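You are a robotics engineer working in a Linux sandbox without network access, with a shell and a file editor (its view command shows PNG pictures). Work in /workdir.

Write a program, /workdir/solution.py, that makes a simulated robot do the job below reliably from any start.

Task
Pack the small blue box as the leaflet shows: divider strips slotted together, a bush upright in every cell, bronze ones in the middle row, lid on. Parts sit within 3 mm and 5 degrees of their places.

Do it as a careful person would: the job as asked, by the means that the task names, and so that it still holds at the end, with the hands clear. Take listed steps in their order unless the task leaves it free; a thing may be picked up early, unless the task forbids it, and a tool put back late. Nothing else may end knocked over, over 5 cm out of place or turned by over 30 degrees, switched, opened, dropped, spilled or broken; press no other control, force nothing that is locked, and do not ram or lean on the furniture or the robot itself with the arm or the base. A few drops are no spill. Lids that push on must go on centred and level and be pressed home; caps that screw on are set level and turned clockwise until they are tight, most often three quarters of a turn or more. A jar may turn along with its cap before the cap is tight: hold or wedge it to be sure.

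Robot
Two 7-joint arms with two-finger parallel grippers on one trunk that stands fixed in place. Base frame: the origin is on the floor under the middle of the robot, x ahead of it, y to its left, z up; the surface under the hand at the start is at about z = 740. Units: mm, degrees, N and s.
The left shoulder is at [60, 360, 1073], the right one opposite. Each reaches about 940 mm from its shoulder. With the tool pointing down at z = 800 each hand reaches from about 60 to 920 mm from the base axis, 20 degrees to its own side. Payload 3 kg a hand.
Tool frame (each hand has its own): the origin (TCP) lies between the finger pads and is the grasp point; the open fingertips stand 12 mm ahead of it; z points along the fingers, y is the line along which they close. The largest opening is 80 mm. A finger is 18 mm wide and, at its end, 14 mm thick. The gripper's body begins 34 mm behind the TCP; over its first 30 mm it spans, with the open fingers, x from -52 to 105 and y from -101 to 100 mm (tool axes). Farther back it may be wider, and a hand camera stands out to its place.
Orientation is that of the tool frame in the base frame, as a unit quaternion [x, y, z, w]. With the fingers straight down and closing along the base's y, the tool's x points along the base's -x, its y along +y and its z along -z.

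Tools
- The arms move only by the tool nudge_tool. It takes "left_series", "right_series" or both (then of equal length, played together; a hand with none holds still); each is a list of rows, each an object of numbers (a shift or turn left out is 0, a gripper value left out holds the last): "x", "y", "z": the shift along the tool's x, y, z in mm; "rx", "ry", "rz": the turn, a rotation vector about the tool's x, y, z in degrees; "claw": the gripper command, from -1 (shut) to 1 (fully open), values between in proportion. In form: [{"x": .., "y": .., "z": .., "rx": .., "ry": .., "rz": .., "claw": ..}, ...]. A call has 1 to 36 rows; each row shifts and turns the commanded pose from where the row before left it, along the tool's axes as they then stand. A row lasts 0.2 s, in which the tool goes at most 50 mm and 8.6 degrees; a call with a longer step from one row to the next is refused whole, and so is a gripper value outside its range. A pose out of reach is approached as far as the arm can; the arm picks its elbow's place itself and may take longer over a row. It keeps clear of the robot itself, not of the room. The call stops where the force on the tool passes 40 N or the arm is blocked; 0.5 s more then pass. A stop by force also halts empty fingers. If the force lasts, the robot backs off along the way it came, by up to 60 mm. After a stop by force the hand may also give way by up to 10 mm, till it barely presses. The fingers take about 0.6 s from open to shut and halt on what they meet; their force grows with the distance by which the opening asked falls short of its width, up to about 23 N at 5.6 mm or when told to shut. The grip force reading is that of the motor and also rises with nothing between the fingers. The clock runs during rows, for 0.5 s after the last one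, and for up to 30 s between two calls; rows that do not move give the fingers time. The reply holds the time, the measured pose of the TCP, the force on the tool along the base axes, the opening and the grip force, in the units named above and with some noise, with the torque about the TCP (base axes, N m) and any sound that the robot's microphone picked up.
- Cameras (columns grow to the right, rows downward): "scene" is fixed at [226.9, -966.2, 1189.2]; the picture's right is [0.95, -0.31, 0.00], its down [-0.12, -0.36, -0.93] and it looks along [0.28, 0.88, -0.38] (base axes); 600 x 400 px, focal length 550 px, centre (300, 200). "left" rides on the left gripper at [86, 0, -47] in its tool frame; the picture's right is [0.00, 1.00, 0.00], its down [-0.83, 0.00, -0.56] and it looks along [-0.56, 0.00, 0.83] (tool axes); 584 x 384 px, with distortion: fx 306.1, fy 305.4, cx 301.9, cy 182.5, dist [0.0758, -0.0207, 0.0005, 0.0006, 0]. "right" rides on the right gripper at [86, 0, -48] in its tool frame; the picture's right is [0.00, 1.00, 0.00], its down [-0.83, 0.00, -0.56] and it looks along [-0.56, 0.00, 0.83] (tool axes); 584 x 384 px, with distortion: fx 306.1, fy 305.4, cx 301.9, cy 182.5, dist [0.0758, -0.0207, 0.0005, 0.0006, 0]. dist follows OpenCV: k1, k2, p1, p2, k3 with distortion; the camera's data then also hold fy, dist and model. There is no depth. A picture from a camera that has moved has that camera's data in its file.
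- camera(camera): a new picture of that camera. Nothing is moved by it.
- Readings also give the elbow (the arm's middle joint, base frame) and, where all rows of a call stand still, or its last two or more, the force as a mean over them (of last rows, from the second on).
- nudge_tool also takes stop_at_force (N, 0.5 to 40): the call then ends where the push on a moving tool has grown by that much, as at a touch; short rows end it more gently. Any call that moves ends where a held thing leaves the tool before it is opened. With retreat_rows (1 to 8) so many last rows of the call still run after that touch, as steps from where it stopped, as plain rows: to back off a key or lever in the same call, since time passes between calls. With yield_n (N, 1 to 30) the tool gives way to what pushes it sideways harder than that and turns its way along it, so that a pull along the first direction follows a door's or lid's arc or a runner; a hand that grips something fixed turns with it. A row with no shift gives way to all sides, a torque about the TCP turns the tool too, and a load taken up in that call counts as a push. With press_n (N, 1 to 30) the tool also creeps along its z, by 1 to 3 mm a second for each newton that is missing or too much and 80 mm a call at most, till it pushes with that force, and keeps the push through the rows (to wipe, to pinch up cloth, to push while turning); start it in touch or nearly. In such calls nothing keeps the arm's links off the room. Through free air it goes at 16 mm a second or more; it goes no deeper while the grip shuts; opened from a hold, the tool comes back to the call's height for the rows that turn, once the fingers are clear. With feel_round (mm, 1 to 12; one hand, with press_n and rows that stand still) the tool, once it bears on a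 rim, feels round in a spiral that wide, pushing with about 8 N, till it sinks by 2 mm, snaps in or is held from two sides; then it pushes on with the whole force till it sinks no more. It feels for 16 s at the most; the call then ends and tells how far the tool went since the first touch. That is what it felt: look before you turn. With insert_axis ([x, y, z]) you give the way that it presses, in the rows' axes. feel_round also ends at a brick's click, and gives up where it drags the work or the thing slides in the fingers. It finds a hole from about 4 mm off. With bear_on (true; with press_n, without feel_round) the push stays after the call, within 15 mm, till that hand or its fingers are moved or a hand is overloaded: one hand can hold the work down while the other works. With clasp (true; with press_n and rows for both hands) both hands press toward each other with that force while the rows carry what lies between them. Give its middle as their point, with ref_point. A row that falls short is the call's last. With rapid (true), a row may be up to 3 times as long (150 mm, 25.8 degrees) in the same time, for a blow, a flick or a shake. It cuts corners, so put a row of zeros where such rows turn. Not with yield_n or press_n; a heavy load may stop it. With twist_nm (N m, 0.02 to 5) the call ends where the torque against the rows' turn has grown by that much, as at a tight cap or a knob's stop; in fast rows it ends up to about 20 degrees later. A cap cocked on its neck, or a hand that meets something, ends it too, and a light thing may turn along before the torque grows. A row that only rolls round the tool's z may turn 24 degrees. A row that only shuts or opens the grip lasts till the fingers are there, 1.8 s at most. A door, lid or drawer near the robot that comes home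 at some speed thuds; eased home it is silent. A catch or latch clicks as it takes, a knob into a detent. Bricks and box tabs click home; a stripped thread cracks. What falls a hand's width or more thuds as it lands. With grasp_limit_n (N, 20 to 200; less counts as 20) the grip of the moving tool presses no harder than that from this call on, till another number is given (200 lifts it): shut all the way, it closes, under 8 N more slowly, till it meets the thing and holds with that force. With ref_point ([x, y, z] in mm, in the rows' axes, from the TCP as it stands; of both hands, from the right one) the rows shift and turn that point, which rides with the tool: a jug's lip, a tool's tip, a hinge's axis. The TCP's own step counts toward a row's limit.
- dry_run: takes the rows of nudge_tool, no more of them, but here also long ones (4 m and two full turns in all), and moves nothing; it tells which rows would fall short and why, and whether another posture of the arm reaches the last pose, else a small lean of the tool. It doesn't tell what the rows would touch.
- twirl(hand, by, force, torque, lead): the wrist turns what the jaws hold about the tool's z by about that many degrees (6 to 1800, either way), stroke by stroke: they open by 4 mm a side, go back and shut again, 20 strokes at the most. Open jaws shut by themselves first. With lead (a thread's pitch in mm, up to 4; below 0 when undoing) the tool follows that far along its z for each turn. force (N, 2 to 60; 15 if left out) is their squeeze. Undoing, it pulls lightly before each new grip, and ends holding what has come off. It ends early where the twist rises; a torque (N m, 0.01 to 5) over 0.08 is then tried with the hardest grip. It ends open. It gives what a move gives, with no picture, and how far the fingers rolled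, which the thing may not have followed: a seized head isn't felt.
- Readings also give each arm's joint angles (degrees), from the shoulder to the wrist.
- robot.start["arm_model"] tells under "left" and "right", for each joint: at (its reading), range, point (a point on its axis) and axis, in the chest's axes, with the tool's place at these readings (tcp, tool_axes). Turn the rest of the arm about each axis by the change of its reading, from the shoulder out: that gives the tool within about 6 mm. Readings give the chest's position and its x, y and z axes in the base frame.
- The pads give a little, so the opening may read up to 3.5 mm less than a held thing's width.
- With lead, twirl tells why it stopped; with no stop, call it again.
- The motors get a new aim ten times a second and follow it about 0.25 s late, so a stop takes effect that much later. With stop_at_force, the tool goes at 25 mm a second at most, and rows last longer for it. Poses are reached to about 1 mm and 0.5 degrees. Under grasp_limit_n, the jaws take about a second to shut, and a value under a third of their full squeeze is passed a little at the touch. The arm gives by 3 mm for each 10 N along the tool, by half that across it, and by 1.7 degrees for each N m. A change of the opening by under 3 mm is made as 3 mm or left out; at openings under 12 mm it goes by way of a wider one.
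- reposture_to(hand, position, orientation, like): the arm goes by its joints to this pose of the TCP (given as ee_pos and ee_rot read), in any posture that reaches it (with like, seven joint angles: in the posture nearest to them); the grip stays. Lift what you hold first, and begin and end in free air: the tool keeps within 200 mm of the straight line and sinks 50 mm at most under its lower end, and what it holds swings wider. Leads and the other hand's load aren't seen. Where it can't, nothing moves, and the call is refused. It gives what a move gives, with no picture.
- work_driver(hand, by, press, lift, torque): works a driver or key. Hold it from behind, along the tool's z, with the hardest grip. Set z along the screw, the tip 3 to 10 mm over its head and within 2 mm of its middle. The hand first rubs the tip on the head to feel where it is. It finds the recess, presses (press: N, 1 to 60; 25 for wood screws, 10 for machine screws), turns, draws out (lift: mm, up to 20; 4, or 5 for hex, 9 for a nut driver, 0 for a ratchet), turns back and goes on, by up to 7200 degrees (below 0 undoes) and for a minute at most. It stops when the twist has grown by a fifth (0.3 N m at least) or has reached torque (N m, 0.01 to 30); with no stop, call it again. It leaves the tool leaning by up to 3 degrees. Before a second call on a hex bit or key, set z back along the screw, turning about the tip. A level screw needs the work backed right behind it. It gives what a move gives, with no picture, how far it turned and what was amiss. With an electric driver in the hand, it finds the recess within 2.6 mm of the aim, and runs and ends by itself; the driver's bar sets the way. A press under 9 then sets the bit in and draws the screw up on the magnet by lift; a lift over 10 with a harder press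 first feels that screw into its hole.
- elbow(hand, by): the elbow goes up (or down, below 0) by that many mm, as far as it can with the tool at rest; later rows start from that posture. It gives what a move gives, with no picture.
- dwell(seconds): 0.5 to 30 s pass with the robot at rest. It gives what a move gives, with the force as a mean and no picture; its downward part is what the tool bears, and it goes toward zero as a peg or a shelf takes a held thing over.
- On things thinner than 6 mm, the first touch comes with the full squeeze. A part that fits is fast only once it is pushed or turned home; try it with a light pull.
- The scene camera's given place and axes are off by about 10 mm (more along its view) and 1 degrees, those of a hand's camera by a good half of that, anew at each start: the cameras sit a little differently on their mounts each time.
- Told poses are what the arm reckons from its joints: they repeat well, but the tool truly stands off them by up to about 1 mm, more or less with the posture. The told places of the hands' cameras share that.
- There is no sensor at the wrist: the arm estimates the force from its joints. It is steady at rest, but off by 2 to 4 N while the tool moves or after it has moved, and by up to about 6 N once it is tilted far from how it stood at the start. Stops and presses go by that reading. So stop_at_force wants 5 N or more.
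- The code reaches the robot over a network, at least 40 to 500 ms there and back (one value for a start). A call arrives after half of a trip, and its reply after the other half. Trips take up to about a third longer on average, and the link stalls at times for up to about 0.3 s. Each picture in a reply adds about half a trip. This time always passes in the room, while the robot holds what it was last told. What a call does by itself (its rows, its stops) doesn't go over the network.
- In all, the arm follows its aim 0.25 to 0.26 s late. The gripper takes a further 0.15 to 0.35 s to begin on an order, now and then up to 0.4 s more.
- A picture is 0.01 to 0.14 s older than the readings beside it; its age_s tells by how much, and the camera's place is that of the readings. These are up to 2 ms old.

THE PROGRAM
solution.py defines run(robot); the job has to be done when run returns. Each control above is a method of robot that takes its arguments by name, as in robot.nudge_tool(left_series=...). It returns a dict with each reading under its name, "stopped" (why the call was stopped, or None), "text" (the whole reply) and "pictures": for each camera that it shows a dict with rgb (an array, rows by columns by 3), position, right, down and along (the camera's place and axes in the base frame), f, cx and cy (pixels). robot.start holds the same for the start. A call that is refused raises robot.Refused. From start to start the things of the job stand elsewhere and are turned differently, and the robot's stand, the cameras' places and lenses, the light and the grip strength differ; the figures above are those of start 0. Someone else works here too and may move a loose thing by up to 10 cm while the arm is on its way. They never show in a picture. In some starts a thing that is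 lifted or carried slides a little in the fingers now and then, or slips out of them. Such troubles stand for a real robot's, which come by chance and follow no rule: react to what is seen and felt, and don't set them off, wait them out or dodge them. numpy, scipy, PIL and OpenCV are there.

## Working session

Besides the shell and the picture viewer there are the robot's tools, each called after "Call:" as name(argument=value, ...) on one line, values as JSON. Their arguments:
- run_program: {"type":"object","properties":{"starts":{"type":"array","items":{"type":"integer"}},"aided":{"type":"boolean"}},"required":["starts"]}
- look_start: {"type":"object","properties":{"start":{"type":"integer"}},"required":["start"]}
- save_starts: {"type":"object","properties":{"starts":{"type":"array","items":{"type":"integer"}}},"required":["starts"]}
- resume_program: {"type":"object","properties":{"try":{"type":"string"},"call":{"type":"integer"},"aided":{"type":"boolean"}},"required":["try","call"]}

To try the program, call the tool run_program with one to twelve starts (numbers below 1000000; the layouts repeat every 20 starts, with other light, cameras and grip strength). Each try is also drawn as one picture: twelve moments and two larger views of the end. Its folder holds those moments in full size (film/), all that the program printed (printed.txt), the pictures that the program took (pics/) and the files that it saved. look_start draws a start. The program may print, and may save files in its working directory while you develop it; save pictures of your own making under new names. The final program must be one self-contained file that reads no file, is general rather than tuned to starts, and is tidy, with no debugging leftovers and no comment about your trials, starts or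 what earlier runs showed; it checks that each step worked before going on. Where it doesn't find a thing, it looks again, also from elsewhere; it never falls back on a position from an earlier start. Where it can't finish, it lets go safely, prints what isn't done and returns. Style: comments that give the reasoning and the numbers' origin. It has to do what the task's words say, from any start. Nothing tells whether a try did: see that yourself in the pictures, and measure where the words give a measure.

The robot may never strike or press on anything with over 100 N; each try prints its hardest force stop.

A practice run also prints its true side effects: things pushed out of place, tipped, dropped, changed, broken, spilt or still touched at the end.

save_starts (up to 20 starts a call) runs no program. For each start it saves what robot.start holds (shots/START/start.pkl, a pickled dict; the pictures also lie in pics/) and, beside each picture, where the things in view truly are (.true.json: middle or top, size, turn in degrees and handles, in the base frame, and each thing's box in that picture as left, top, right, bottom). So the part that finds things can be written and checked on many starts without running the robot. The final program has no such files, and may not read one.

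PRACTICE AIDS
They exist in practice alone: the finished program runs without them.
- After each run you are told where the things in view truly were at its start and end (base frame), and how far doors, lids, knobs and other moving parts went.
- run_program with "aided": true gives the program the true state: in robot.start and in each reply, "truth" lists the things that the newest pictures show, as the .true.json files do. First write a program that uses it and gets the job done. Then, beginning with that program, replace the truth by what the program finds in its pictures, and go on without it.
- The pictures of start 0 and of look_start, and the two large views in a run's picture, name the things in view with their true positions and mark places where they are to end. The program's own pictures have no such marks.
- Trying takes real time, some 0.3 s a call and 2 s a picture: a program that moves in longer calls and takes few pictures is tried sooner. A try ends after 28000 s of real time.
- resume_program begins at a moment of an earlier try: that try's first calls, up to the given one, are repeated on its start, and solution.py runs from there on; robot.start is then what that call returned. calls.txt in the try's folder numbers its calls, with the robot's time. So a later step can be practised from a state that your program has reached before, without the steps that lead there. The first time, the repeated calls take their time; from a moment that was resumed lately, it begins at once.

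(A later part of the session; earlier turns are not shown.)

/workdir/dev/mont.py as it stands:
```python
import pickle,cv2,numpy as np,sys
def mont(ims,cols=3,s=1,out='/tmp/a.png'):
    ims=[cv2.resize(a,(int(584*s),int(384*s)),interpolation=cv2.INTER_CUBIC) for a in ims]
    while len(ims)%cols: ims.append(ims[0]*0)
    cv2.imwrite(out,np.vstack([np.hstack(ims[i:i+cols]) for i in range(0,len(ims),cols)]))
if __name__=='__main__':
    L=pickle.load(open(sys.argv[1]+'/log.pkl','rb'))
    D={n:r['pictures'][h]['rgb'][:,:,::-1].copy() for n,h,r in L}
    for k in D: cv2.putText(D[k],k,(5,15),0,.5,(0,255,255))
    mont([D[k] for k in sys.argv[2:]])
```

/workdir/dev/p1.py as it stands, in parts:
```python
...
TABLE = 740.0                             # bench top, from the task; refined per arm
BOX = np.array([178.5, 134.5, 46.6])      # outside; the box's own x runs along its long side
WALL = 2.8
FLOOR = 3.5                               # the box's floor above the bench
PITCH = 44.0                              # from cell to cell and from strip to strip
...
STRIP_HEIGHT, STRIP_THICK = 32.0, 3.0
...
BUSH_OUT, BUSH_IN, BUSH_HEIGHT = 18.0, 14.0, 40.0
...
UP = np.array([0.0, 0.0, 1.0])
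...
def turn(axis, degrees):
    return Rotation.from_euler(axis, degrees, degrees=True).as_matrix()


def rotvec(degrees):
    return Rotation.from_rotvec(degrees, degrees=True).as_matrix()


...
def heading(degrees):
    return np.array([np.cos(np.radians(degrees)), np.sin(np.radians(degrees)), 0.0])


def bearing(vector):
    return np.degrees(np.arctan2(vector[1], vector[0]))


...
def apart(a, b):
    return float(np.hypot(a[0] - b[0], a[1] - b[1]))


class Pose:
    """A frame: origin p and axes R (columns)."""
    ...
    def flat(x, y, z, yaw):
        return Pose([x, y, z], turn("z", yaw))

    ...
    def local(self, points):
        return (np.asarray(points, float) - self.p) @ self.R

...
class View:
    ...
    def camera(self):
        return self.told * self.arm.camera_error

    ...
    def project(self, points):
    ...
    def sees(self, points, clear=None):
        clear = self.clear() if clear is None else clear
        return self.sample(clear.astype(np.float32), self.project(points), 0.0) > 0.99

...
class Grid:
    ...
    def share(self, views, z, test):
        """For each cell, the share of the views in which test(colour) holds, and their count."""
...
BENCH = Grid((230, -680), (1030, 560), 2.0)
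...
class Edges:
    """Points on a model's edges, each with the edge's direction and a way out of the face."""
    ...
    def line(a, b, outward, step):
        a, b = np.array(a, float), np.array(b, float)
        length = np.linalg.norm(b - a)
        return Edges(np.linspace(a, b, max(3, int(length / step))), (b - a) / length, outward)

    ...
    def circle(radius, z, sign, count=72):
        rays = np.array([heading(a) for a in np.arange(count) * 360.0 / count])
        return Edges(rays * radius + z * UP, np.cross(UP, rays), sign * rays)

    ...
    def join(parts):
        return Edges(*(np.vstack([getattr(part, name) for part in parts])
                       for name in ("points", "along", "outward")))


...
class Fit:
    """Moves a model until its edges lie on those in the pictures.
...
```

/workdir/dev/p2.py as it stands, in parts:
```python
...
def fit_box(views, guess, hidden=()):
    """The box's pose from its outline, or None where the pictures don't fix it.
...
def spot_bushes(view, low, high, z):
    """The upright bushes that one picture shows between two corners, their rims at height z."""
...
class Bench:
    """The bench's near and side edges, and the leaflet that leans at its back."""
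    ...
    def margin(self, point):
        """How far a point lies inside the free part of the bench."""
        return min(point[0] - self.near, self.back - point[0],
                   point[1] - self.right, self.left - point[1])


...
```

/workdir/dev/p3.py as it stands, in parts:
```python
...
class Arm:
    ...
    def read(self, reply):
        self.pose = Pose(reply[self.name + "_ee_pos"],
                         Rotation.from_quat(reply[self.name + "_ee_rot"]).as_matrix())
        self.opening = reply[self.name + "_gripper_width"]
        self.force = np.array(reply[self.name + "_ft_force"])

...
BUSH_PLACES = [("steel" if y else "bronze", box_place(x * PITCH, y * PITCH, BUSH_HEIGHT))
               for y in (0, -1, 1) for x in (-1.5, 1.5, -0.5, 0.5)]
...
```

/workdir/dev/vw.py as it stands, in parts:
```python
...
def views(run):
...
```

View /tmp/a.png

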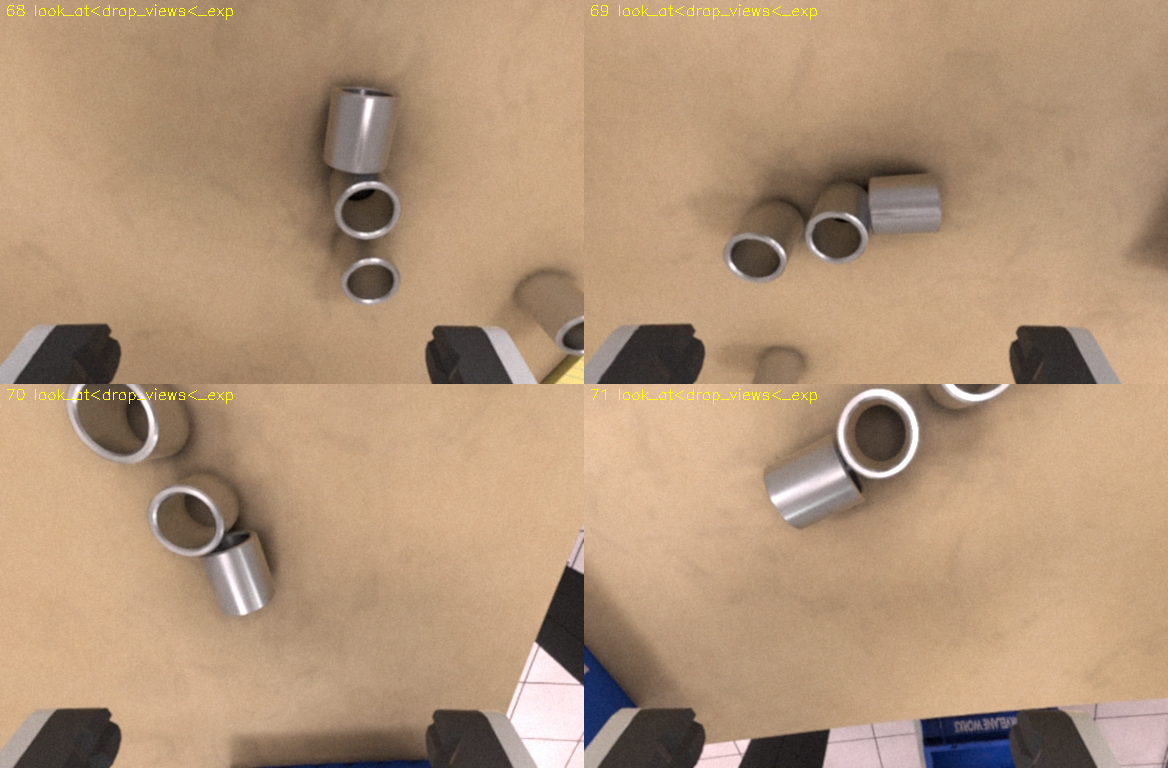

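```bash
cd /workdir && cat > dev/stray.py <<'EOF'


# ---------------------------------------------------------------------------- fallen bushes

class Stray:
    """A fallen bush: its centre, its axis (level or upward) and how surely it was seen."""

    def __init__(self, centre, axis, quality=0.0):
        self.centre, self.axis, self.quality = centre, axis if axis[2] >= 0 else -axis, quality

    @property
    def tilt(self):
        return np.degrees(np.arccos(min(self.axis[2], 1.0)))


def tube_edges():
    """What shows of a bush whose z leans toward the eye and whose x points to it."""
    half = BUSH_HEIGHT / 2 - 0.5
    far = Edges.circle(BUSH_OUT, -half, 1, 24)
    front = far.points[:, 0] > 0
    return Edges.join(
        [Edges.circle(radius, half, 1, 20) for radius in (BUSH_OUT, BUSH_IN)]
        + [Edges(far.points[front], far.along[front], far.outward[front])]
        + [Edges.line([0, y, 3 - half], [0, y, half - 3], [0, y, 0], 4.0)
           for y in (-BUSH_OUT, BUSH_OUT)])


TUBE_EDGES = tube_edges()

# The attitudes that are tried: lying on the bench, and any way at all on top of the box.
LEVEL_AXES = np.array([heading(a) for a in range(0, 180, 12)])
ALL_AXES = np.vstack([LEVEL_AXES] + [
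    [turn("z", a) @ turn("y", tilt) @ UP for a in np.arange(count) * 360 / count]
    for tilt, count in ((0, 1), (15, 6), (35, 14), (52, 19), (70, 23))])


def tube_frames(centre, axes, eye):
    """For each axis, the frame in which TUBE_EDGES are the edges seen from the eye."""
    axes = axes * np.where(axes @ (eye - centre) < 0, -1, 1)[:, None]
    across = np.cross(axes, eye - centre)
    across /= np.linalg.norm(across, axis=1)[:, None] + 1e-9
    return np.stack([np.cross(across, axes), across, axes], -1)


def edge_maps(view):
    """For each of 8 directions, how clearly an edge runs that way near each pixel (0 to 1).

    What the picture doesn't show gets 0.25, as much as a guess would.
    """
    image = cv2.GaussianBlur(np.log(view.rgb + 15), (0, 0), 0.8)
    du, dv = (cv2.Sobel(image, -1, *order) / 8 for order in ((1, 0), (0, 1)))
    doubled = ((du + 1j * dv) ** 2).mean(-1)      # so that opposite slopes add up
    strength, clear = np.minimum(np.sqrt(np.abs(doubled)) / 0.04, 1), view.clear()
    maps = []
    for k in range(8):
        along = np.maximum(-np.cos(np.angle(doubled) - k * np.pi / 4), 0) ** 2
        spread = cv2.GaussianBlur(cv2.dilate(strength * along, np.ones((3, 3))), (0, 0), 1.2)
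        maps.append(np.pad(np.where(clear, spread, 0.25), 1, constant_values=0.25))
    return np.array(maps, np.float32)


def tube_scores(maps, centres, axes):
    """For neighbouring centres (rows) and for axes (columns), how well a bush's edges show."""
    middle = centres.mean(0)
    total = np.zeros((len(centres), len(axes)))
    for view, layers in maps.items():
        frames = tube_frames(middle, axes, view.camera.p).transpose(0, 2, 1)
        points = view.project(middle + TUBE_EDGES.points @ frames)
        run = view.project(middle + (TUBE_EDGES.points + TUBE_EDGES.along) @ frames) - points
        layer = np.round(np.arctan2(run[..., 1], run[..., 0]) * 8 / np.pi).astype(int) % 8
        # Nearby, the bush looks the same but for its size.
        size = view.camera.local(middle)[2] / view.camera.local(centres)[:, 2, None, None]
        shape, places = points - view.project(middle), view.project(centres) + 1.5
        u, v = ((places[:, i, None, None] + size * shape[..., i]).astype(np.int32)
                .clip(0, layers.shape[2 - i] - 1) for i in (0, 1))
        total += layers[layer, v, u].mean(-1)
    return total / max(len(maps), 2)      # one picture alone proves little


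def fit_stray(maps, centre, axis):
    """Refine a guess. The quality adds the fit's share to the edges' score, so it is up to 2."""
    first = tube_frames(centre, axis[None], centre + [0.6, 0.8, 0.3])[0]

    def moved(x):
        return centre + x[:3], (first @ rotvec([x[3], x[4], 0]) @ UP)[None]

    def place(x, view):
        return Pose(moved(x)[0], tube_frames(*moved(x), view.camera.p)[0])

    fit = Fit(list(maps), place, lambda eye: TUBE_EDGES, any_border, [0] * 5, [3, 3, 3, 8, 8],
              (4, 3, 2), snug=1.2)
    middle, axes = moved(fit.x)
    return Stray(middle, axes[0], fit.share + tube_scores(maps, middle[None], axes)[0, 0])


def find_strays(views, places, heights, axes, tries):
    """Likely fallen bushes within 21 mm of the places, the surest first.

    Every attitude is scored on a 3 mm raster, and the best few at each place are refined.
    """
    all_maps = {view: edge_maps(view) for view in views}
    clear = {view: view.clear() for view in views}
    steps, strays = np.arange(-21.0, 22, 3), []
    for place in places:
        centres = np.array([[place[0] + x, place[1] + y, z]
                            for x in steps for y in steps for z in heights])
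        maps = {view: all_maps[view] for view in views
                if view.sees(centres.mean(0)[None], clear[view])[0]}
        scores = tube_scores(maps, centres, axes)
        for _ in range(tries * bool(maps)):
            row, column = np.unravel_index(scores.argmax(), scores.shape)
            strays.append(fit_stray(maps, centres[row], axes[column]))
            scores[np.ix_(np.linalg.norm(centres - centres[row], axis=1) < 5,
                          np.abs(axes @ axes[column]) > 0.9)] = 0
    return sorted(strays, key=lambda stray: -stray.quality)
EOF
cat > dev/t25.py <<'EOF'
exec(open('dev/vw.py').read()+'\n'+open('dev/stray.py').read())
def tr(vs,n): return [t for v in vs for t in v.truth if n in t['name']]
def distinct(F,n):
    o=[]
    for s in F:
        if all(np.linalg.norm(s.centre-k.centre)>25 for k in o): o.append(s)
    return o[:n]
if sys.argv[1]=='a':
  for r,a in (('010_start0',79),('010_start0',84),('010_start10',71),('010_start13',66),('010_start13',71),('010_start7',68)):
    V=views(r); vs=V[a:a+4]
    for c in {(*t['centre'],t['yaw']) for t in tr(vs,'bush') if 20<t['tilt']<160 and t['centre'][2]<770}:
        F=find_strays(vs,[np.array(c[:2])+[7,-9]],[TABLE+18],LEVEL_AXES,4)
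        print(r,a,c,*['| %.2f %s %d'%(s.quality,s.centre.round(1),round(bearing(s.axis))) for s in F[:2]])
    for c in list({tuple(t['centre']) for t in tr(vs,'bush') if t['tilt']==0 and t['centre'][2]==760})[:3]:
        F=find_strays(vs,[np.array(c[:2])+[7,-9]],[TABLE+18],LEVEL_AXES,2)
        if F: print('      upright %.2f'%F[0].quality,end='')
    print()
else:
  for r,a in (('010_start0',73),('010_start1',46),('010_start10',61),('010_start11',46),('010_start13',61),('010_start3',73),('010_start7',58)):
    V=views(r); vs=V[a:a+4]; t0=time.time(); t=tr(vs,'box')[0]
    box=fit_box(vs,Pose.flat(*t['centre'][:2],740,t['yaw']))
    T={(*box.local(t['centre']).round().tolist(),t['tilt']) for t in tr(vs,'bush') if t['centre'][2]>770}
    F=find_strays(vs,[box([x,y,0]) for x in range(-84,85,42) for y in range(-63,64,42)],box.p[2]+np.arange(40,66,4),ALL_AXES,2)
    print(r,T,round(time.time()-t0,1))
    print('    ',*['| %.2f %s %d'%(s.quality,box.local(s.centre).round(),round(s.tilt)) for s in distinct(F,5)])
EOF
(python dev/t25.py a > /tmp/o1 &  python dev/t25.py b > /tmp/o2; wait); cat /tmp/o1 /tmp/o2
```

```text
010_start0 79 (601.0, -258.0, 758.0, -51.0) | 1.59 [ 600.2 -258.4  757.7] 39 | 1.09 [ 602.6 -263.2  758.7] 36
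      upright 0.73      upright 1.00      upright 0.82
010_start0 84 (601.0, -258.0, 758.0, -51.0) | 1.60 [ 600.4 -258.2  758.6] -141 | 1.21 [ 604.1 -261.7  758.3] 35
010_start0 84 (594.0, -344.0, 758.0, -134.0) | 1.58 [ 593.3 -343.5  758.7] 136 | 1.02 [ 596.1 -341.8  759.3] -47
      upright 0.66      upright 0.78
010_start10 71 (479.0, -156.0, 758.0, 19.0) | 1.78 [ 477.3 -154.1  757.9] 109 | 1.39 [ 479.1 -159.5  758.1] 109
010_start10 71 (437.0, -318.0, 758.0, -12.0) | 1.53 [ 436.2 -317.4  757.9] -101 | 1.37 [ 436.8 -317.3  757.9] 81
      upright 0.75
010_start13 66 (480.0, -385.0, 758.0, 177.0) | 1.37 [ 480.6 -385.9  758.2] -93 | 1.02 [ 486.5 -385.1  759.4] -87
010_start13 66 (777.0, -407.0, 758.0, -15.0) | 1.11 [ 781.5 -409.5  758.3] -105 | 1.10 [ 764.8 -404.8  756.7] -113
      upright 1.01
010_start13 71 (777.0, -407.0, 758.0, -15.0) | 1.40 [ 778.7 -406.4  757.6] 80 | 1.26 [ 765.4 -405.4  757.1] -111
010_start13 71 (480.0, -385.0, 758.0, 177.0) | 1.60 [ 480.8 -386.4  758.1] -92 | 1.02 [ 475.9 -386.1  759.3] -93
010_start13 71 (666.0, -357.0, 758.0, -79.0) | 1.77 [ 667.  -357.5  758.4] -169 | 1.08 [ 667.9 -363.   758. ] -1
      upright 0.80
010_start7 68 (603.0, -285.0, 758.0, 16.0) | 1.12 [ 598.  -285.   756.5] 108 | 1.00 [ 604.2 -285.   757.5] 97
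      upright 0.77      upright 0.82
010_start0 {(18.0, -38.0, 48.0, 50), (62.0, -46.0, 46.0, 57)} 9.9
     | 1.62 [ 62. -46.  46.] 57 | 1.54 [-20. -42.  45.] 66 | 1.43 [ 20. -39.  48.] 52 | 1.42 [66. 41. 42.] 56 | 1.38 [-67.  42.  40.] 53
010_start1 {(68.0, -40.0, 46.0, 57), (-4.0, 7.0, 56.0, 0)} 9.8
     | 1.79 [-4.  7. 55.] 0 | 1.54 [ 69. -40.  44.] 63 | 1.27 [-68.  45.  43.] 54 | 1.27 [-69.  -5.  38.] 73 | 1.17 [68.  5. 41.] 53
010_start10 {(-2.0, -2.0, 64.0, 0)} 10.3
     | 1.74 [-1. -3. 63.] 0 | 1.42 [-68.  44.  41.] 51 | 1.40 [-25. -39.  48.] 50 | 1.38 [-66.   6.  41.] 55 | 1.26 [-68. -45.  40.] 51
010_start11 {(-23.0, 1.0, 42.0, 53), (24.0, 0.0, 42.0, 51), (4.0, 40.0, 53.0, 97)} 10.3
     | 1.53 [ 4. 39. 53.] 85 | 1.28 [ 68. -48.  42.] 53 | 1.26 [-67. -50.  40.] 67 | 1.22 [-28.  45.  41.] 53 | 1.16 [70. 38. 38.] 54
010_start13 set() 10.5
     | 1.83 [ 41. -28.  59.] 15 | 1.31 [69. 48. 40.] 52 | 1.30 [-23.  -7.  61.] 13 | 1.26 [-68. -48.  41.] 52 | 1.21 [-71.  45.  39.] 35
010_start3 {(56.0, 30.0, 64.0, 0), (-22.0, -42.0, 42.0, 52)} 10.9
     | 1.63 [-23. -41.  42.] 52 | 1.40 [-19.  43.  40.] 71 | 1.31 [-65.  -1.  42.] 51 | 1.29 [22. 44. 40.] 69 | 1.28 [-65.  41.  38.] 67
010_start7 {(-67.0, 41.0, 45.0, 120)} 10.2
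     | 1.61 [-25.  38.  47.] 53 | 1.38 [-67.  41.  45.] 55 | 1.32 [63. -1. 40.] 88 | 1.26 [ 64. -43.  40.] 70 | 1.24 [-22. -45.  39.] 69
```

```bash
cd /workdir && cat > dev/t26.py <<'EOF'
exec(open('dev/vw.py').read()+'\n'+open('dev/stray.py').read())
ims=[]
def show(vs,st,c):
    out=[]
    for v in vs:
        im=cv2.resize(v.raw[:,:,::-1],None,fx=3,fy=3,interpolation=cv2.INTER_CUBIC)
        for s,col in zip(st,((0,0,255),(0,255,0))):
            for q in v.project(Pose(s.centre,tube_frames(s.centre,s.axis[None],v.camera.p)[0])(TUBE_EDGES.points)):
                cv2.circle(im,(int(q[0]*3+1.5),int(q[1]*3+1.5)),1,col,-1)
        u,w=(v.project(c)*3).astype(int); u=np.clip(u,220,im.shape[1]-220); w=np.clip(w,180,im.shape[0]-180)
        out.append(im[w-180:w+180,u-220:u+220])
    return out
V=views('010_start7'); vs=V[68:72]; maps={v:edge_maps(v) for v in vs}
c=np.array([603,-285,758.]); ax=heading(106)
print(tube_scores(maps,c[None],ax[None])); s=fit_stray(maps,c,ax); print(s.centre,s.quality,bearing(s.axis))
ims+=show(vs,[Stray(c,ax),s],c)
V=views('010_start11'); vs=V[46:50]
t=[t for v in vs for t in v.truth if 'box' in t['name']][0]; box=fit_box(vs,Pose.flat(*t['centre'][:2],740,t['yaw']))
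F=find_strays(vs,[box([-23,1,0])],box.p[2]+np.arange(40,66,4),ALL_AXES,4); print([(round(s.quality,2),box.local(s.centre)) for s in F])
ims+=show(vs,F[:1],box([0,0,45]))
mont(ims,cols=4,s=1)
EOF
python dev/t26.py
```

```text
[[0.68]]
[ 602.14 -285.26  756.83] 1.4096025596646702 -74.92163205498412
[(np.float64(1.5), array([-23.18,   0.83,  43.55])), (np.float64(1.33), array([-21.82,  -2.37,  41.62])), (np.float64(1.28), array([-22.27,  -2.82,  46.78])), (np.float64(1.27), array([-21.63,   3.32,  40.94]))]
```

View /tmp/a.png

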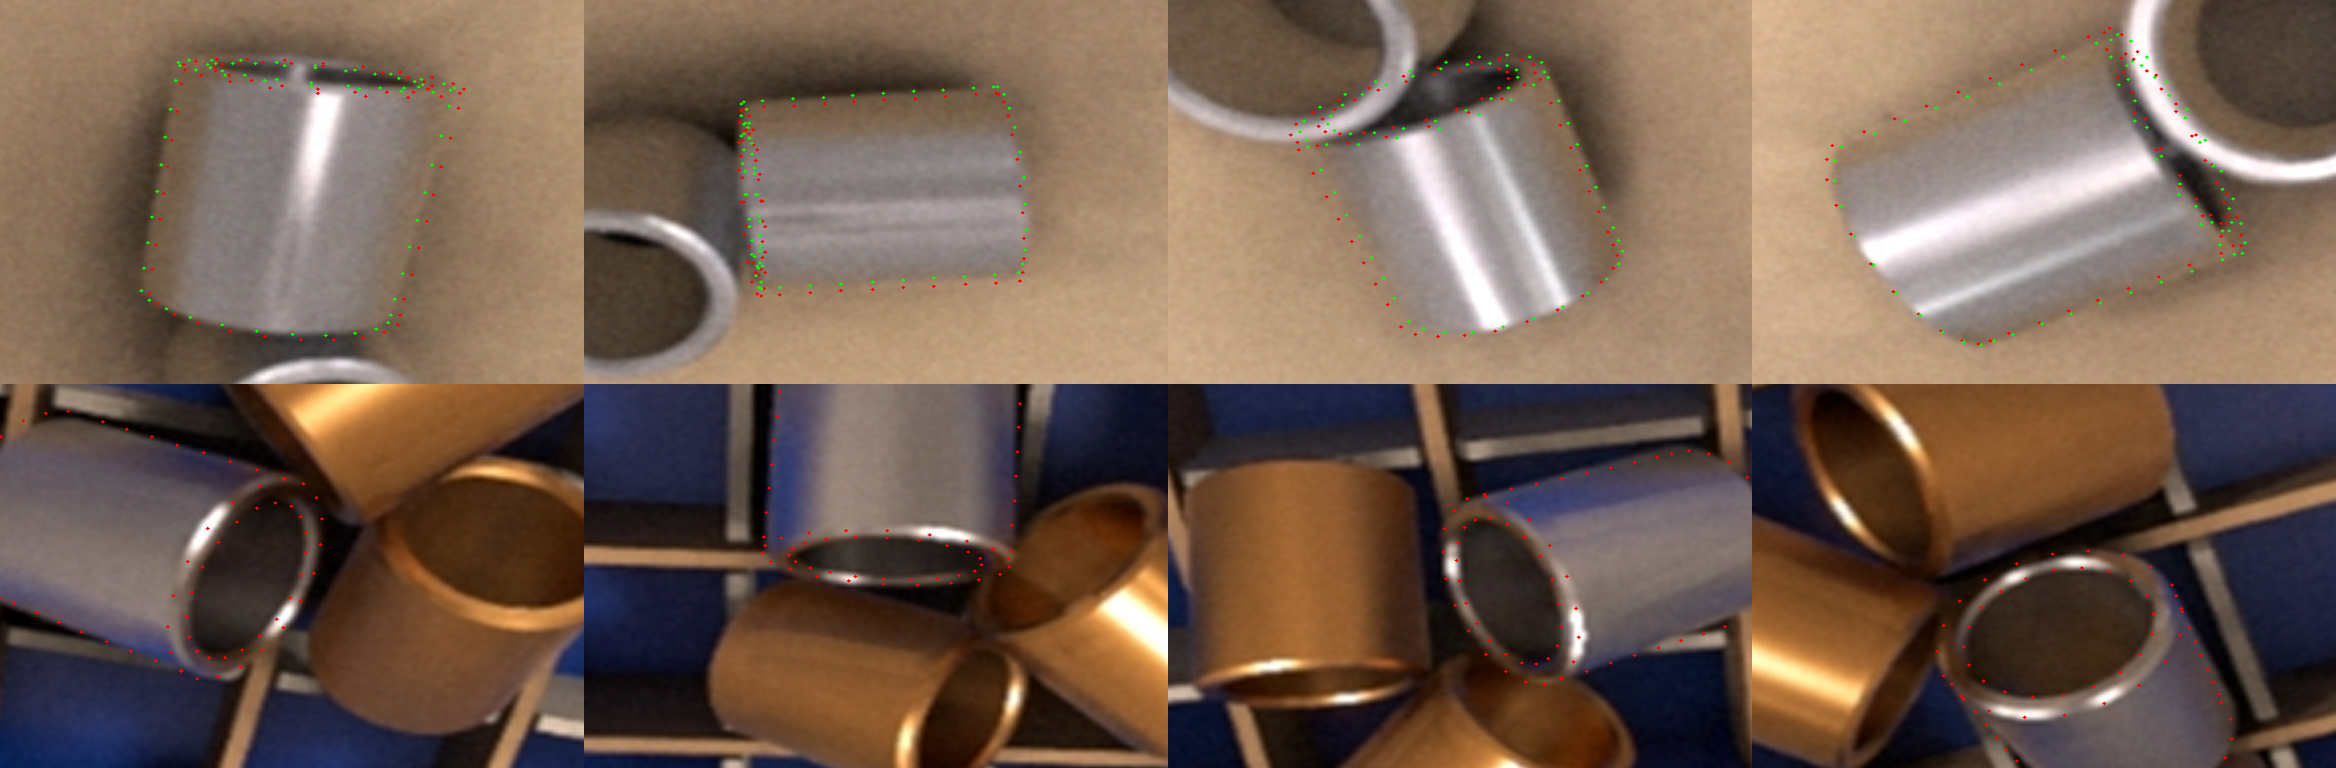

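```bash
cd /workdir && python - <<'EOF'
s=open('dev/stray.py').read()
i=s.index('def find_strays')
s=s[:i]+'''def overlap(points, centres, axes):
    """For centres (rows) and axes (columns), how deep the points reach into such a bush."""
    offsets = (points - centres[:, None]).astype(np.float32)
    along = offsets @ axes.T.astype(np.float32)
    radial = np.sqrt(np.maximum((offsets ** 2).sum(-1, keepdims=True) - along ** 2, 0))
    return np.minimum(BUSH_OUT - radial, BUSH_HEIGHT / 2 - np.abs(along)).max(1)


def find_strays(views, places, heights, axes, supports=None):
    """Likely fallen bushes within 10 mm of the places, the surest first.

    Every attitude is scored on a 3 mm raster and the best are refined. Where supports are
    given, a bush has to rest on some of these points without cutting through any.
    """
    all_maps = {view: edge_maps(view) for view in views}
    clear = {view: view.clear() for view in views}
    steps, guesses = np.arange(-9.0, 10, 3), []
    for place in places:
        centres = np.array([[place[0] + x, place[1] + y, z]
                            for x in steps for y in steps for z in heights])
        maps = {view: all_maps[view] for view in views
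                if view.sees(centres.mean(0)[None], clear[view])[0]}
        scores = tube_scores(maps, centres, axes)
        if supports is not None:
            near = np.argsort(np.linalg.norm(supports[:, :2] - place[:2], axis=1))[:150]
            scores *= np.abs(overlap(supports[near], centres, axes)) < 3.5
        row, column = np.unravel_index(scores.argmax(), scores.shape)
        guesses.append((scores.max(), maps, centres[row], axes[column]))
    guesses.sort(key=lambda guess: -guess[0])
    strays = [fit_stray(*guess[1:]) for guess in guesses[:16] if guess[0] > 0.3]
    return sorted(strays, key=lambda stray: -stray.quality)


def box_supports(filled):
    """Points on the top edges of the walls, the strips and the bushes at the filled places."""
    x, y = (BOX[:2] - WALL) / 2
    strips = FLOOR + STRIP_HEIGHT
    lines = [([-x, s * y, BOX[2]], [x, s * y, BOX[2]]) for s in (-1, 1)]
    lines += [([s * x, -y, BOX[2]], [s * x, y, BOX[2]]) for s in (-1, 1)]
    lines += [([-x, s * PITCH, strips], [x, s * PITCH, strips]) for s in (-0.5, 0.5)]
    lines += [([s * PITCH, -y, strips], [s * PITCH, y, strips]) for s in (-1, 0, 1)]
    return np.vstack([Edges.line(a, b, UP, 5.0).points for a, b in lines]
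                     + [place(Edges.circle(BUSH_OUT - 2, 0, 1, 18).points) for place in filled])
'''
open('dev/stray.py','w').write(s)
EOF
cat > dev/t25.py <<'EOF'
exec(open('dev/vw.py').read()+'\n'+open('dev/stray.py').read())
def tr(vs,n): return [t for v in vs for t in v.truth if n in t['name']]
def distinct(F,n):
    o=[]
    for s in F:
        if all(np.linalg.norm(s.centre-k.centre)>25 for k in o): o.append(s)
    return o[:n]
if sys.argv[1]=='a':
  for r,a in (('010_start0',79),('010_start0',84),('010_start10',71),('010_start13',66),('010_start13',71),('010_start7',68)):
    V=views(r); vs=V[a:a+4]
    for c in {(*t['centre'],t['yaw']) for t in tr(vs,'bush') if 20<t['tilt']<160 and t['centre'][2]<770}:
        F=find_strays(vs,[np.array(c[:2])+[7+x,-9+y] for x in(-21,0,21) for y in (-21,0,21)],[TABLE+18],LEVEL_AXES)
        print(r,a,c,*['| %.2f %s %d'%(s.quality,s.centre.round(1),round(bearing(s.axis))) for s in F[:2]])
  for r,a in (('007_start0',85),('007_start1',79),('008_start5',85),('008_start4',72),('008_start6',67),('008_start9',0)):
    V=views(r); vs=V[a:a+12]; t0=time.time(); bench=Bench(V[:12])
    t=tr(vs,'box')[0]; box=Pose.flat(*t['centre'][:2],740,t['yaw'])
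    ups={tuple(t['centre'][:2]) for t in tr(vs,'bush') if not 20<t['tilt']<160}
    lying={(*t['centre'],t['yaw']) for t in tr(vs,'bush') if 20<t['tilt']<160}
    bare,count=BENCH.share(vs,TABLE+18,is_bench)
    odd=gaussian_filter((1-bare)*(count>0),5)[::10,::10]
    P=[p for p in BENCH.points(TABLE)[::10,::10][odd>0.25] if bench.margin(p)>5 and (np.abs(box.local(p)[:2])>BOX[:2]/2+8).any() and all(apart(p,u)>26 for u in ups)]
    F=find_strays(vs,P,[TABLE+18],LEVEL_AXES)
    print(r,lying,len(P),round(time.time()-t0,1),*['| %.2f %s'%(s.quality,s.centre.round()) for s in distinct(F,3)])
else:
  for r,a in (('010_start0',73),('010_start1',46),('010_start10',61),('010_start11',46),('010_start13',61),('010_start3',73),('010_start7',58)):
    V=views(r); vs=V[a:a+4]; t0=time.time(); t=tr(vs,'box')[0]
    box=fit_box(vs,Pose.flat(*t['centre'][:2],740,t['yaw']))
    T={(*box.local(t['centre']).round().tolist(),t['tilt']) for t in tr(vs,'bush') if t['centre'][2]>770}
    S=[b for v in vs for b in spot_bushes(v,box.p-125,box.p+125,box.p[2]+FLOOR+BUSH_HEIGHT)]
    filled=[pl for k,pl in BUSH_PLACES if sum(apart(b.middle,(box*pl).p)<5 for b in S)>1]
    F=find_strays(vs,[box([x,y,0]) for x in range(-80,81,20) for y in range(-60,61,20)],box.p[2]+np.arange(40,66,4),ALL_AXES,box(box_supports(filled)))
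    print(r,T,round(time.time()-t0,1))
    print('    ',*['| %.2f %s %d'%(s.quality,box.local(s.centre).round(),round(s.tilt)) for s in distinct(F,5)])
EOF
(python dev/t25.py a > /tmp/o1 &  python dev/t25.py b > /tmp/o2; wait); cat /tmp/o1 /tmp/o2
```

```text
010_start0 79 (601.0, -258.0, 758.0, -51.0) | 1.59 [ 600.2 -258.4  757.7] 39 | 1.32 [ 600.  -256.8  757.4] 35
010_start0 84 (601.0, -258.0, 758.0, -51.0) | 1.60 [ 600.4 -258.2  758.6] -141 | 1.24 [ 600.2 -256.4  757.9] 34
010_start0 84 (594.0, -344.0, 758.0, -134.0) | 1.58 [ 593.3 -343.5  758.7] 136 | 1.16 [ 594.5 -341.7  757.9] 132
010_start10 71 (479.0, -156.0, 758.0, 19.0) | 1.78 [ 477.3 -154.1  757.9] 109 | 1.77 [ 477.4 -154.   758.3] 109
010_start10 71 (437.0, -318.0, 758.0, -12.0) | 1.53 [ 436.2 -317.4  757.9] -101 | 1.44 [ 435.1 -315.3  756.5] 74
010_start13 66 (480.0, -385.0, 758.0, 177.0) | 1.37 [ 480.6 -385.9  758.2] -93 | 1.10 [ 480.9 -382.1  758.3] 86
010_start13 66 (777.0, -407.0, 758.0, -15.0) | 1.20 [ 775.9 -405.8  759.5] -99 | 1.08 [ 765.4 -404.4  757.6] -99
010_start13 71 (777.0, -407.0, 758.0, -15.0) | 1.40 [ 778.7 -406.4  757.6] 80 | 1.38 [ 778.5 -406.1  757.3] 81
010_start13 71 (480.0, -385.0, 758.0, 177.0) | 1.60 [ 480.8 -386.4  758.1] -92 | 1.02 [ 475.9 -386.1  759.3] -93
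010_start13 71 (666.0, -357.0, 758.0, -79.0) | 1.77 [ 667.  -357.5  758.4] -169 | 1.14 [ 660.9 -358.8  758.4] 13
010_start7 68 (603.0, -285.0, 758.0, 16.0) | 1.42 [ 602.1 -285.2  756.9] -75 | 1.12 [ 598.  -285.   756.5] 108
007_start0 {(629.0, -136.0, 758.0, 26.0)} 134 2.3 | 1.58 [ 629. -136.  759.] | 1.23 [348. 223. 753.] | 1.16 [446. 264. 754.]
007_start1 {(644.0, -275.0, 758.0, 48.0)} 142 2.4 | 1.62 [ 644. -275.  757.] | 1.26 [462. 208. 755.] | 1.25 [524. 286. 759.]
008_start5 {(751.0, -336.0, 758.0, 4.0)} 146 2.4 | 1.64 [ 751. -336.  758.] | 0.96 [863. 319. 760.] | 0.94 [552. 310. 759.]
008_start4 set() 115 3.0 | 1.20 [493. 202. 755.] | 1.13 [537. 206. 755.] | 1.08 [499. 130. 757.]
008_start6 set() 139 2.9 | 1.15 [560. 249. 756.] | 1.12 [617. 268. 759.] | 0.97 [ 706. -257.  758.]
008_start9 set() 214 3.2 | 1.20 [514. 192. 759.] | 1.11 [579. 166. 757.] | 1.10 [550. 269. 757.]
010_start0 {(18.0, -38.0, 48.0, 50), (62.0, -46.0, 46.0, 57)} 8.1
     | 1.63 [ 62. -46.  46.] 57 | 1.55 [-20. -42.  47.] 64 | 1.36 [ 20. -39.  48.] 52 | 1.29 [-23.  43.  40.] 69 | 1.24 [20. 43. 40.] 70
010_start1 {(68.0, -40.0, 46.0, 57), (-4.0, 7.0, 56.0, 0)} 7.2
     | 1.79 [-4.  7. 55.] 0 | 1.77 [ 68. -40.  45.] 57 | 1.21 [-66.  -0.  39.] 14 | 1.20 [67.  2. 42.] 52 | 1.17 [69. 38. 40.] 53
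010_start10 {(-2.0, -2.0, 64.0, 0)} 8.9
     | 1.74 [-1. -3. 63.] 0 | 1.43 [-24. -39.  48.] 50 | 1.22 [22. 40. 41.] 88 | 1.20 [ 66. -41.  39.] 72 | 1.15 [66.  0. 40.] 14
010_start11 {(-23.0, 1.0, 42.0, 53), (24.0, 0.0, 42.0, 51), (4.0, 40.0, 53.0, 97)} 8.7
     | 1.48 [-23.   1.  44.] 54 | 1.45 [26. -0. 41.] 54 | 1.41 [ 5. 40. 52.] 90 | 1.32 [-65. -44.  39.] 89 | 1.26 [70. 39. 39.] 55
010_start13 set() 8.2
     | 1.83 [ 41. -28.  59.] 15 | 1.36 [-20.  41.  43.] 74 | 1.34 [21. 43. 41.] 67 | 1.31 [-21.  -3.  57.] 2 | 1.28 [-68. -37.  40.] 51
010_start3 {(56.0, 30.0, 64.0, 0), (-22.0, -42.0, 42.0, 52)} 9.3
     | 1.61 [56. 29. 64.] 0 | 1.46 [-23. -41.  40.] 51 | 1.37 [-20.  39.  42.] 71 | 1.25 [-23.   1.  38.] 16 | 1.25 [23.  0. 39.] 1
010_start7 {(-67.0, 41.0, 45.0, 120)} 8.2
     | 1.68 [-25.  38.  47.] 50 | 1.30 [-68.  41.  49.] 70 | 1.20 [23. 43. 39.] 68 | 1.17 [ 63. -43.  42.] 69 | 1.16 [64. 43. 39.] 69
```

```bash
cd /workdir && cat dev/t19.py && python dev/t19.py 2>&1 | tail -40 | cut -c1-200
```

```text
exec(open('dev/vw.py').read())
import re
num=lambda s:[float(x) for x in re.findall(r'-?\d+\.?\d*',s)]
R=[]
for d in sys.argv[1:]:
    L=[l for l in open(f'runs/{d}/log.txt').read().split('\n') if '>>' not in l]; V=views(d)
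    for k,l in enumerate(L):
        if 'held_strip' in l and 'P[' in l and 'LOOK' in L[k-1]:
            i=int(L[k-1].split('LOOK')[1].split()[0])
            if i+1>=len(V) or not V[i+1].who.startswith('set_strip'): continue
            P=num(l.split('P[')[1].split('x [')[0]); X=num(l.split('x [')[1]); v=V[i]; kind='long' if P[0]<-8 else 'short'
            nom=strip_grip(kind).inverse(); h=held_strip(v,kind,nom)
            if h is None: continue
            b0=num(L[k+1].split('P[')[1]); B0=fit_box([V[i-1],v],Pose.flat(b0[0],b0[1],740,b0[3]),[(u.tool*nom)(strip_body(kind)) for u in(V[i-1],v)]); B1=fit_box([V[i+1]],B0)
            if B1 is None: continue
            go=np.array(num(L[k+2].split('[')[1])[:3]); lo=np.array(num(L[k+3].split('[')[1])[:3])
            T=v.tool; out=[]
            for p in(go,lo):
                c=B0.local(Pose(p,T.R)(h.p)); pl=np.array([0,22*np.sign(c[1]),0]) if kind=='long' else np.array([44*round(c[0]/44),0,0])
                out+=list((T.R.T@B0.R@(c-pl))[:2])
            dd=T.R.T@(B1.p-B0.p); yawerr=wrap((T*h).yaw-B0.yaw,90)
            R.append([kind=='long',*out,dd[0],dd[1],h.p[1],wrap(h.yaw,180),yawerr]); 
            if abs(dd[1])>.9 or abs(dd[0])>2: print(d,kind,np.array(R[-1][1:]))
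R=np.array(R)
for k in(1,0):
    r=R[R[:,0]==k][:,1:]; print(len(r),'gox goy lox loy dx dy hy hyaw yawerr\n',r.mean(0),'\n',r.std(0),'\n corr dy',np.corrcoef(r.T)[5],'\n corr dx',np.corrcoef(r.T)[4])
Traceback (most recent call last):
  File "/workdir/dev/t19.py", line 26, in <module>
    r=R[R[:,0]==k][:,1:]; print(len(r),'gox goy lox loy dx dy hy hyaw yawerr\n',r.mean(0),'\n',r.std(0),'\n corr dy',np.corrcoef(r.T)[5],'\n corr dx',np.corrcoef(r.T)[4])
        ~^^^^^
IndexError: too many indices for array: array is 1-dimensional, but 2 were indexed
```

```bash
cd /workdir && python dev/t19.py $(ls runs | grep -E '^(008|010)') 2>&1 | tail -40 | cut -c1-200; python dev/vw.py 008_1:30,34,22 008_0:30,34,22
```

```text
008_start1 long [ 0.73  0.56  0.39  0.36 -2.04  0.28 -0.37 -0.13 -0.05]
008_start1 long [-0.57  0.6   0.24  0.99 -2.07  0.68 -0.33 -0.1   0.29]
008_start1 short [ 0.12 -0.02 -0.87  0.34  2.73 -0.18 -0.56  0.05  0.01]
008_start10 long [-0.07 -0.64 -0.68 -0.16 -1.06  1.99 -0.99 -0.1   0.01]
008_start10 long [ 0.69  0.29  0.04  0.55 -0.88  1.5  -0.25 -0.05 -0.05]
008_start6 long [ 0.27  0.42 -1.15 -0.07 -0.84  1.31 -0.    0.36 -0.38]
008_start6 short [-0.38 -0.23 -0.37 -0.13 -0.35 -1.    0.67  0.21 -0.32]
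008_start9 long [-0.01 -0.09  0.95 -0.03 -0.33 -1.02  0.43 -0.19  0.27]
010_start0 long [-0.66  0.34 -0.34  0.58 -0.85  0.97 -0.45 -0.07  0.07]
010_start0 short [ 0.19  0.2  -0.28 -0.16 -0.03 -0.95 -0.12 -0.26  0.09]
010_start1 long [-0.68 -0.63 -0.55  0.17 -3.34  0.11 -0.48 -0.07  0.11]
010_start10 long [ 0.28 -0.2   0.99  0.39 -0.35  1.93 -0.83 -0.06  0.31]
010_start10 long [ 0.18  0.39  0.39 -0.18 -0.06  1.07  0.01 -0.03 -0.06]
010_start3 short [ 0.64 -0.24  0.24 -0.08  0.83 -1.16  0.78  0.08  0.04]
30 gox goy lox loy dx dy hy hyaw yawerr
 [-0.02  0.1  -0.11  0.11 -0.85  0.35 -0.15 -0.02  0.01] 
 [0.41 0.36 0.55 0.36 0.84 0.67 0.57 0.14 0.19] 
 corr dy [ 0.11  0.   -0.13  0.25  0.03  1.   -0.2   0.14 -0.11] 
 corr dx [ 0.26  0.17  0.22 -0.22  1.    0.03 -0.02  0.25 -0.11]
40 gox goy lox loy dx dy hy hyaw yawerr
 [ 0.09  0.08 -0.24  0.1  -0.37 -0.17 -0.16 -0.06  0.09] 
 [0.32 0.37 0.48 0.33 0.95 0.42 0.48 0.14 0.18] 
 corr dy [-0.13  0.22 -0.16  0.49 -0.27  1.   -0.48 -0.1   0.05] 
 corr dx [ 0.38 -0.17  0.33 -0.06  1.   -0.27  0.45 -0.22  0.14]
```

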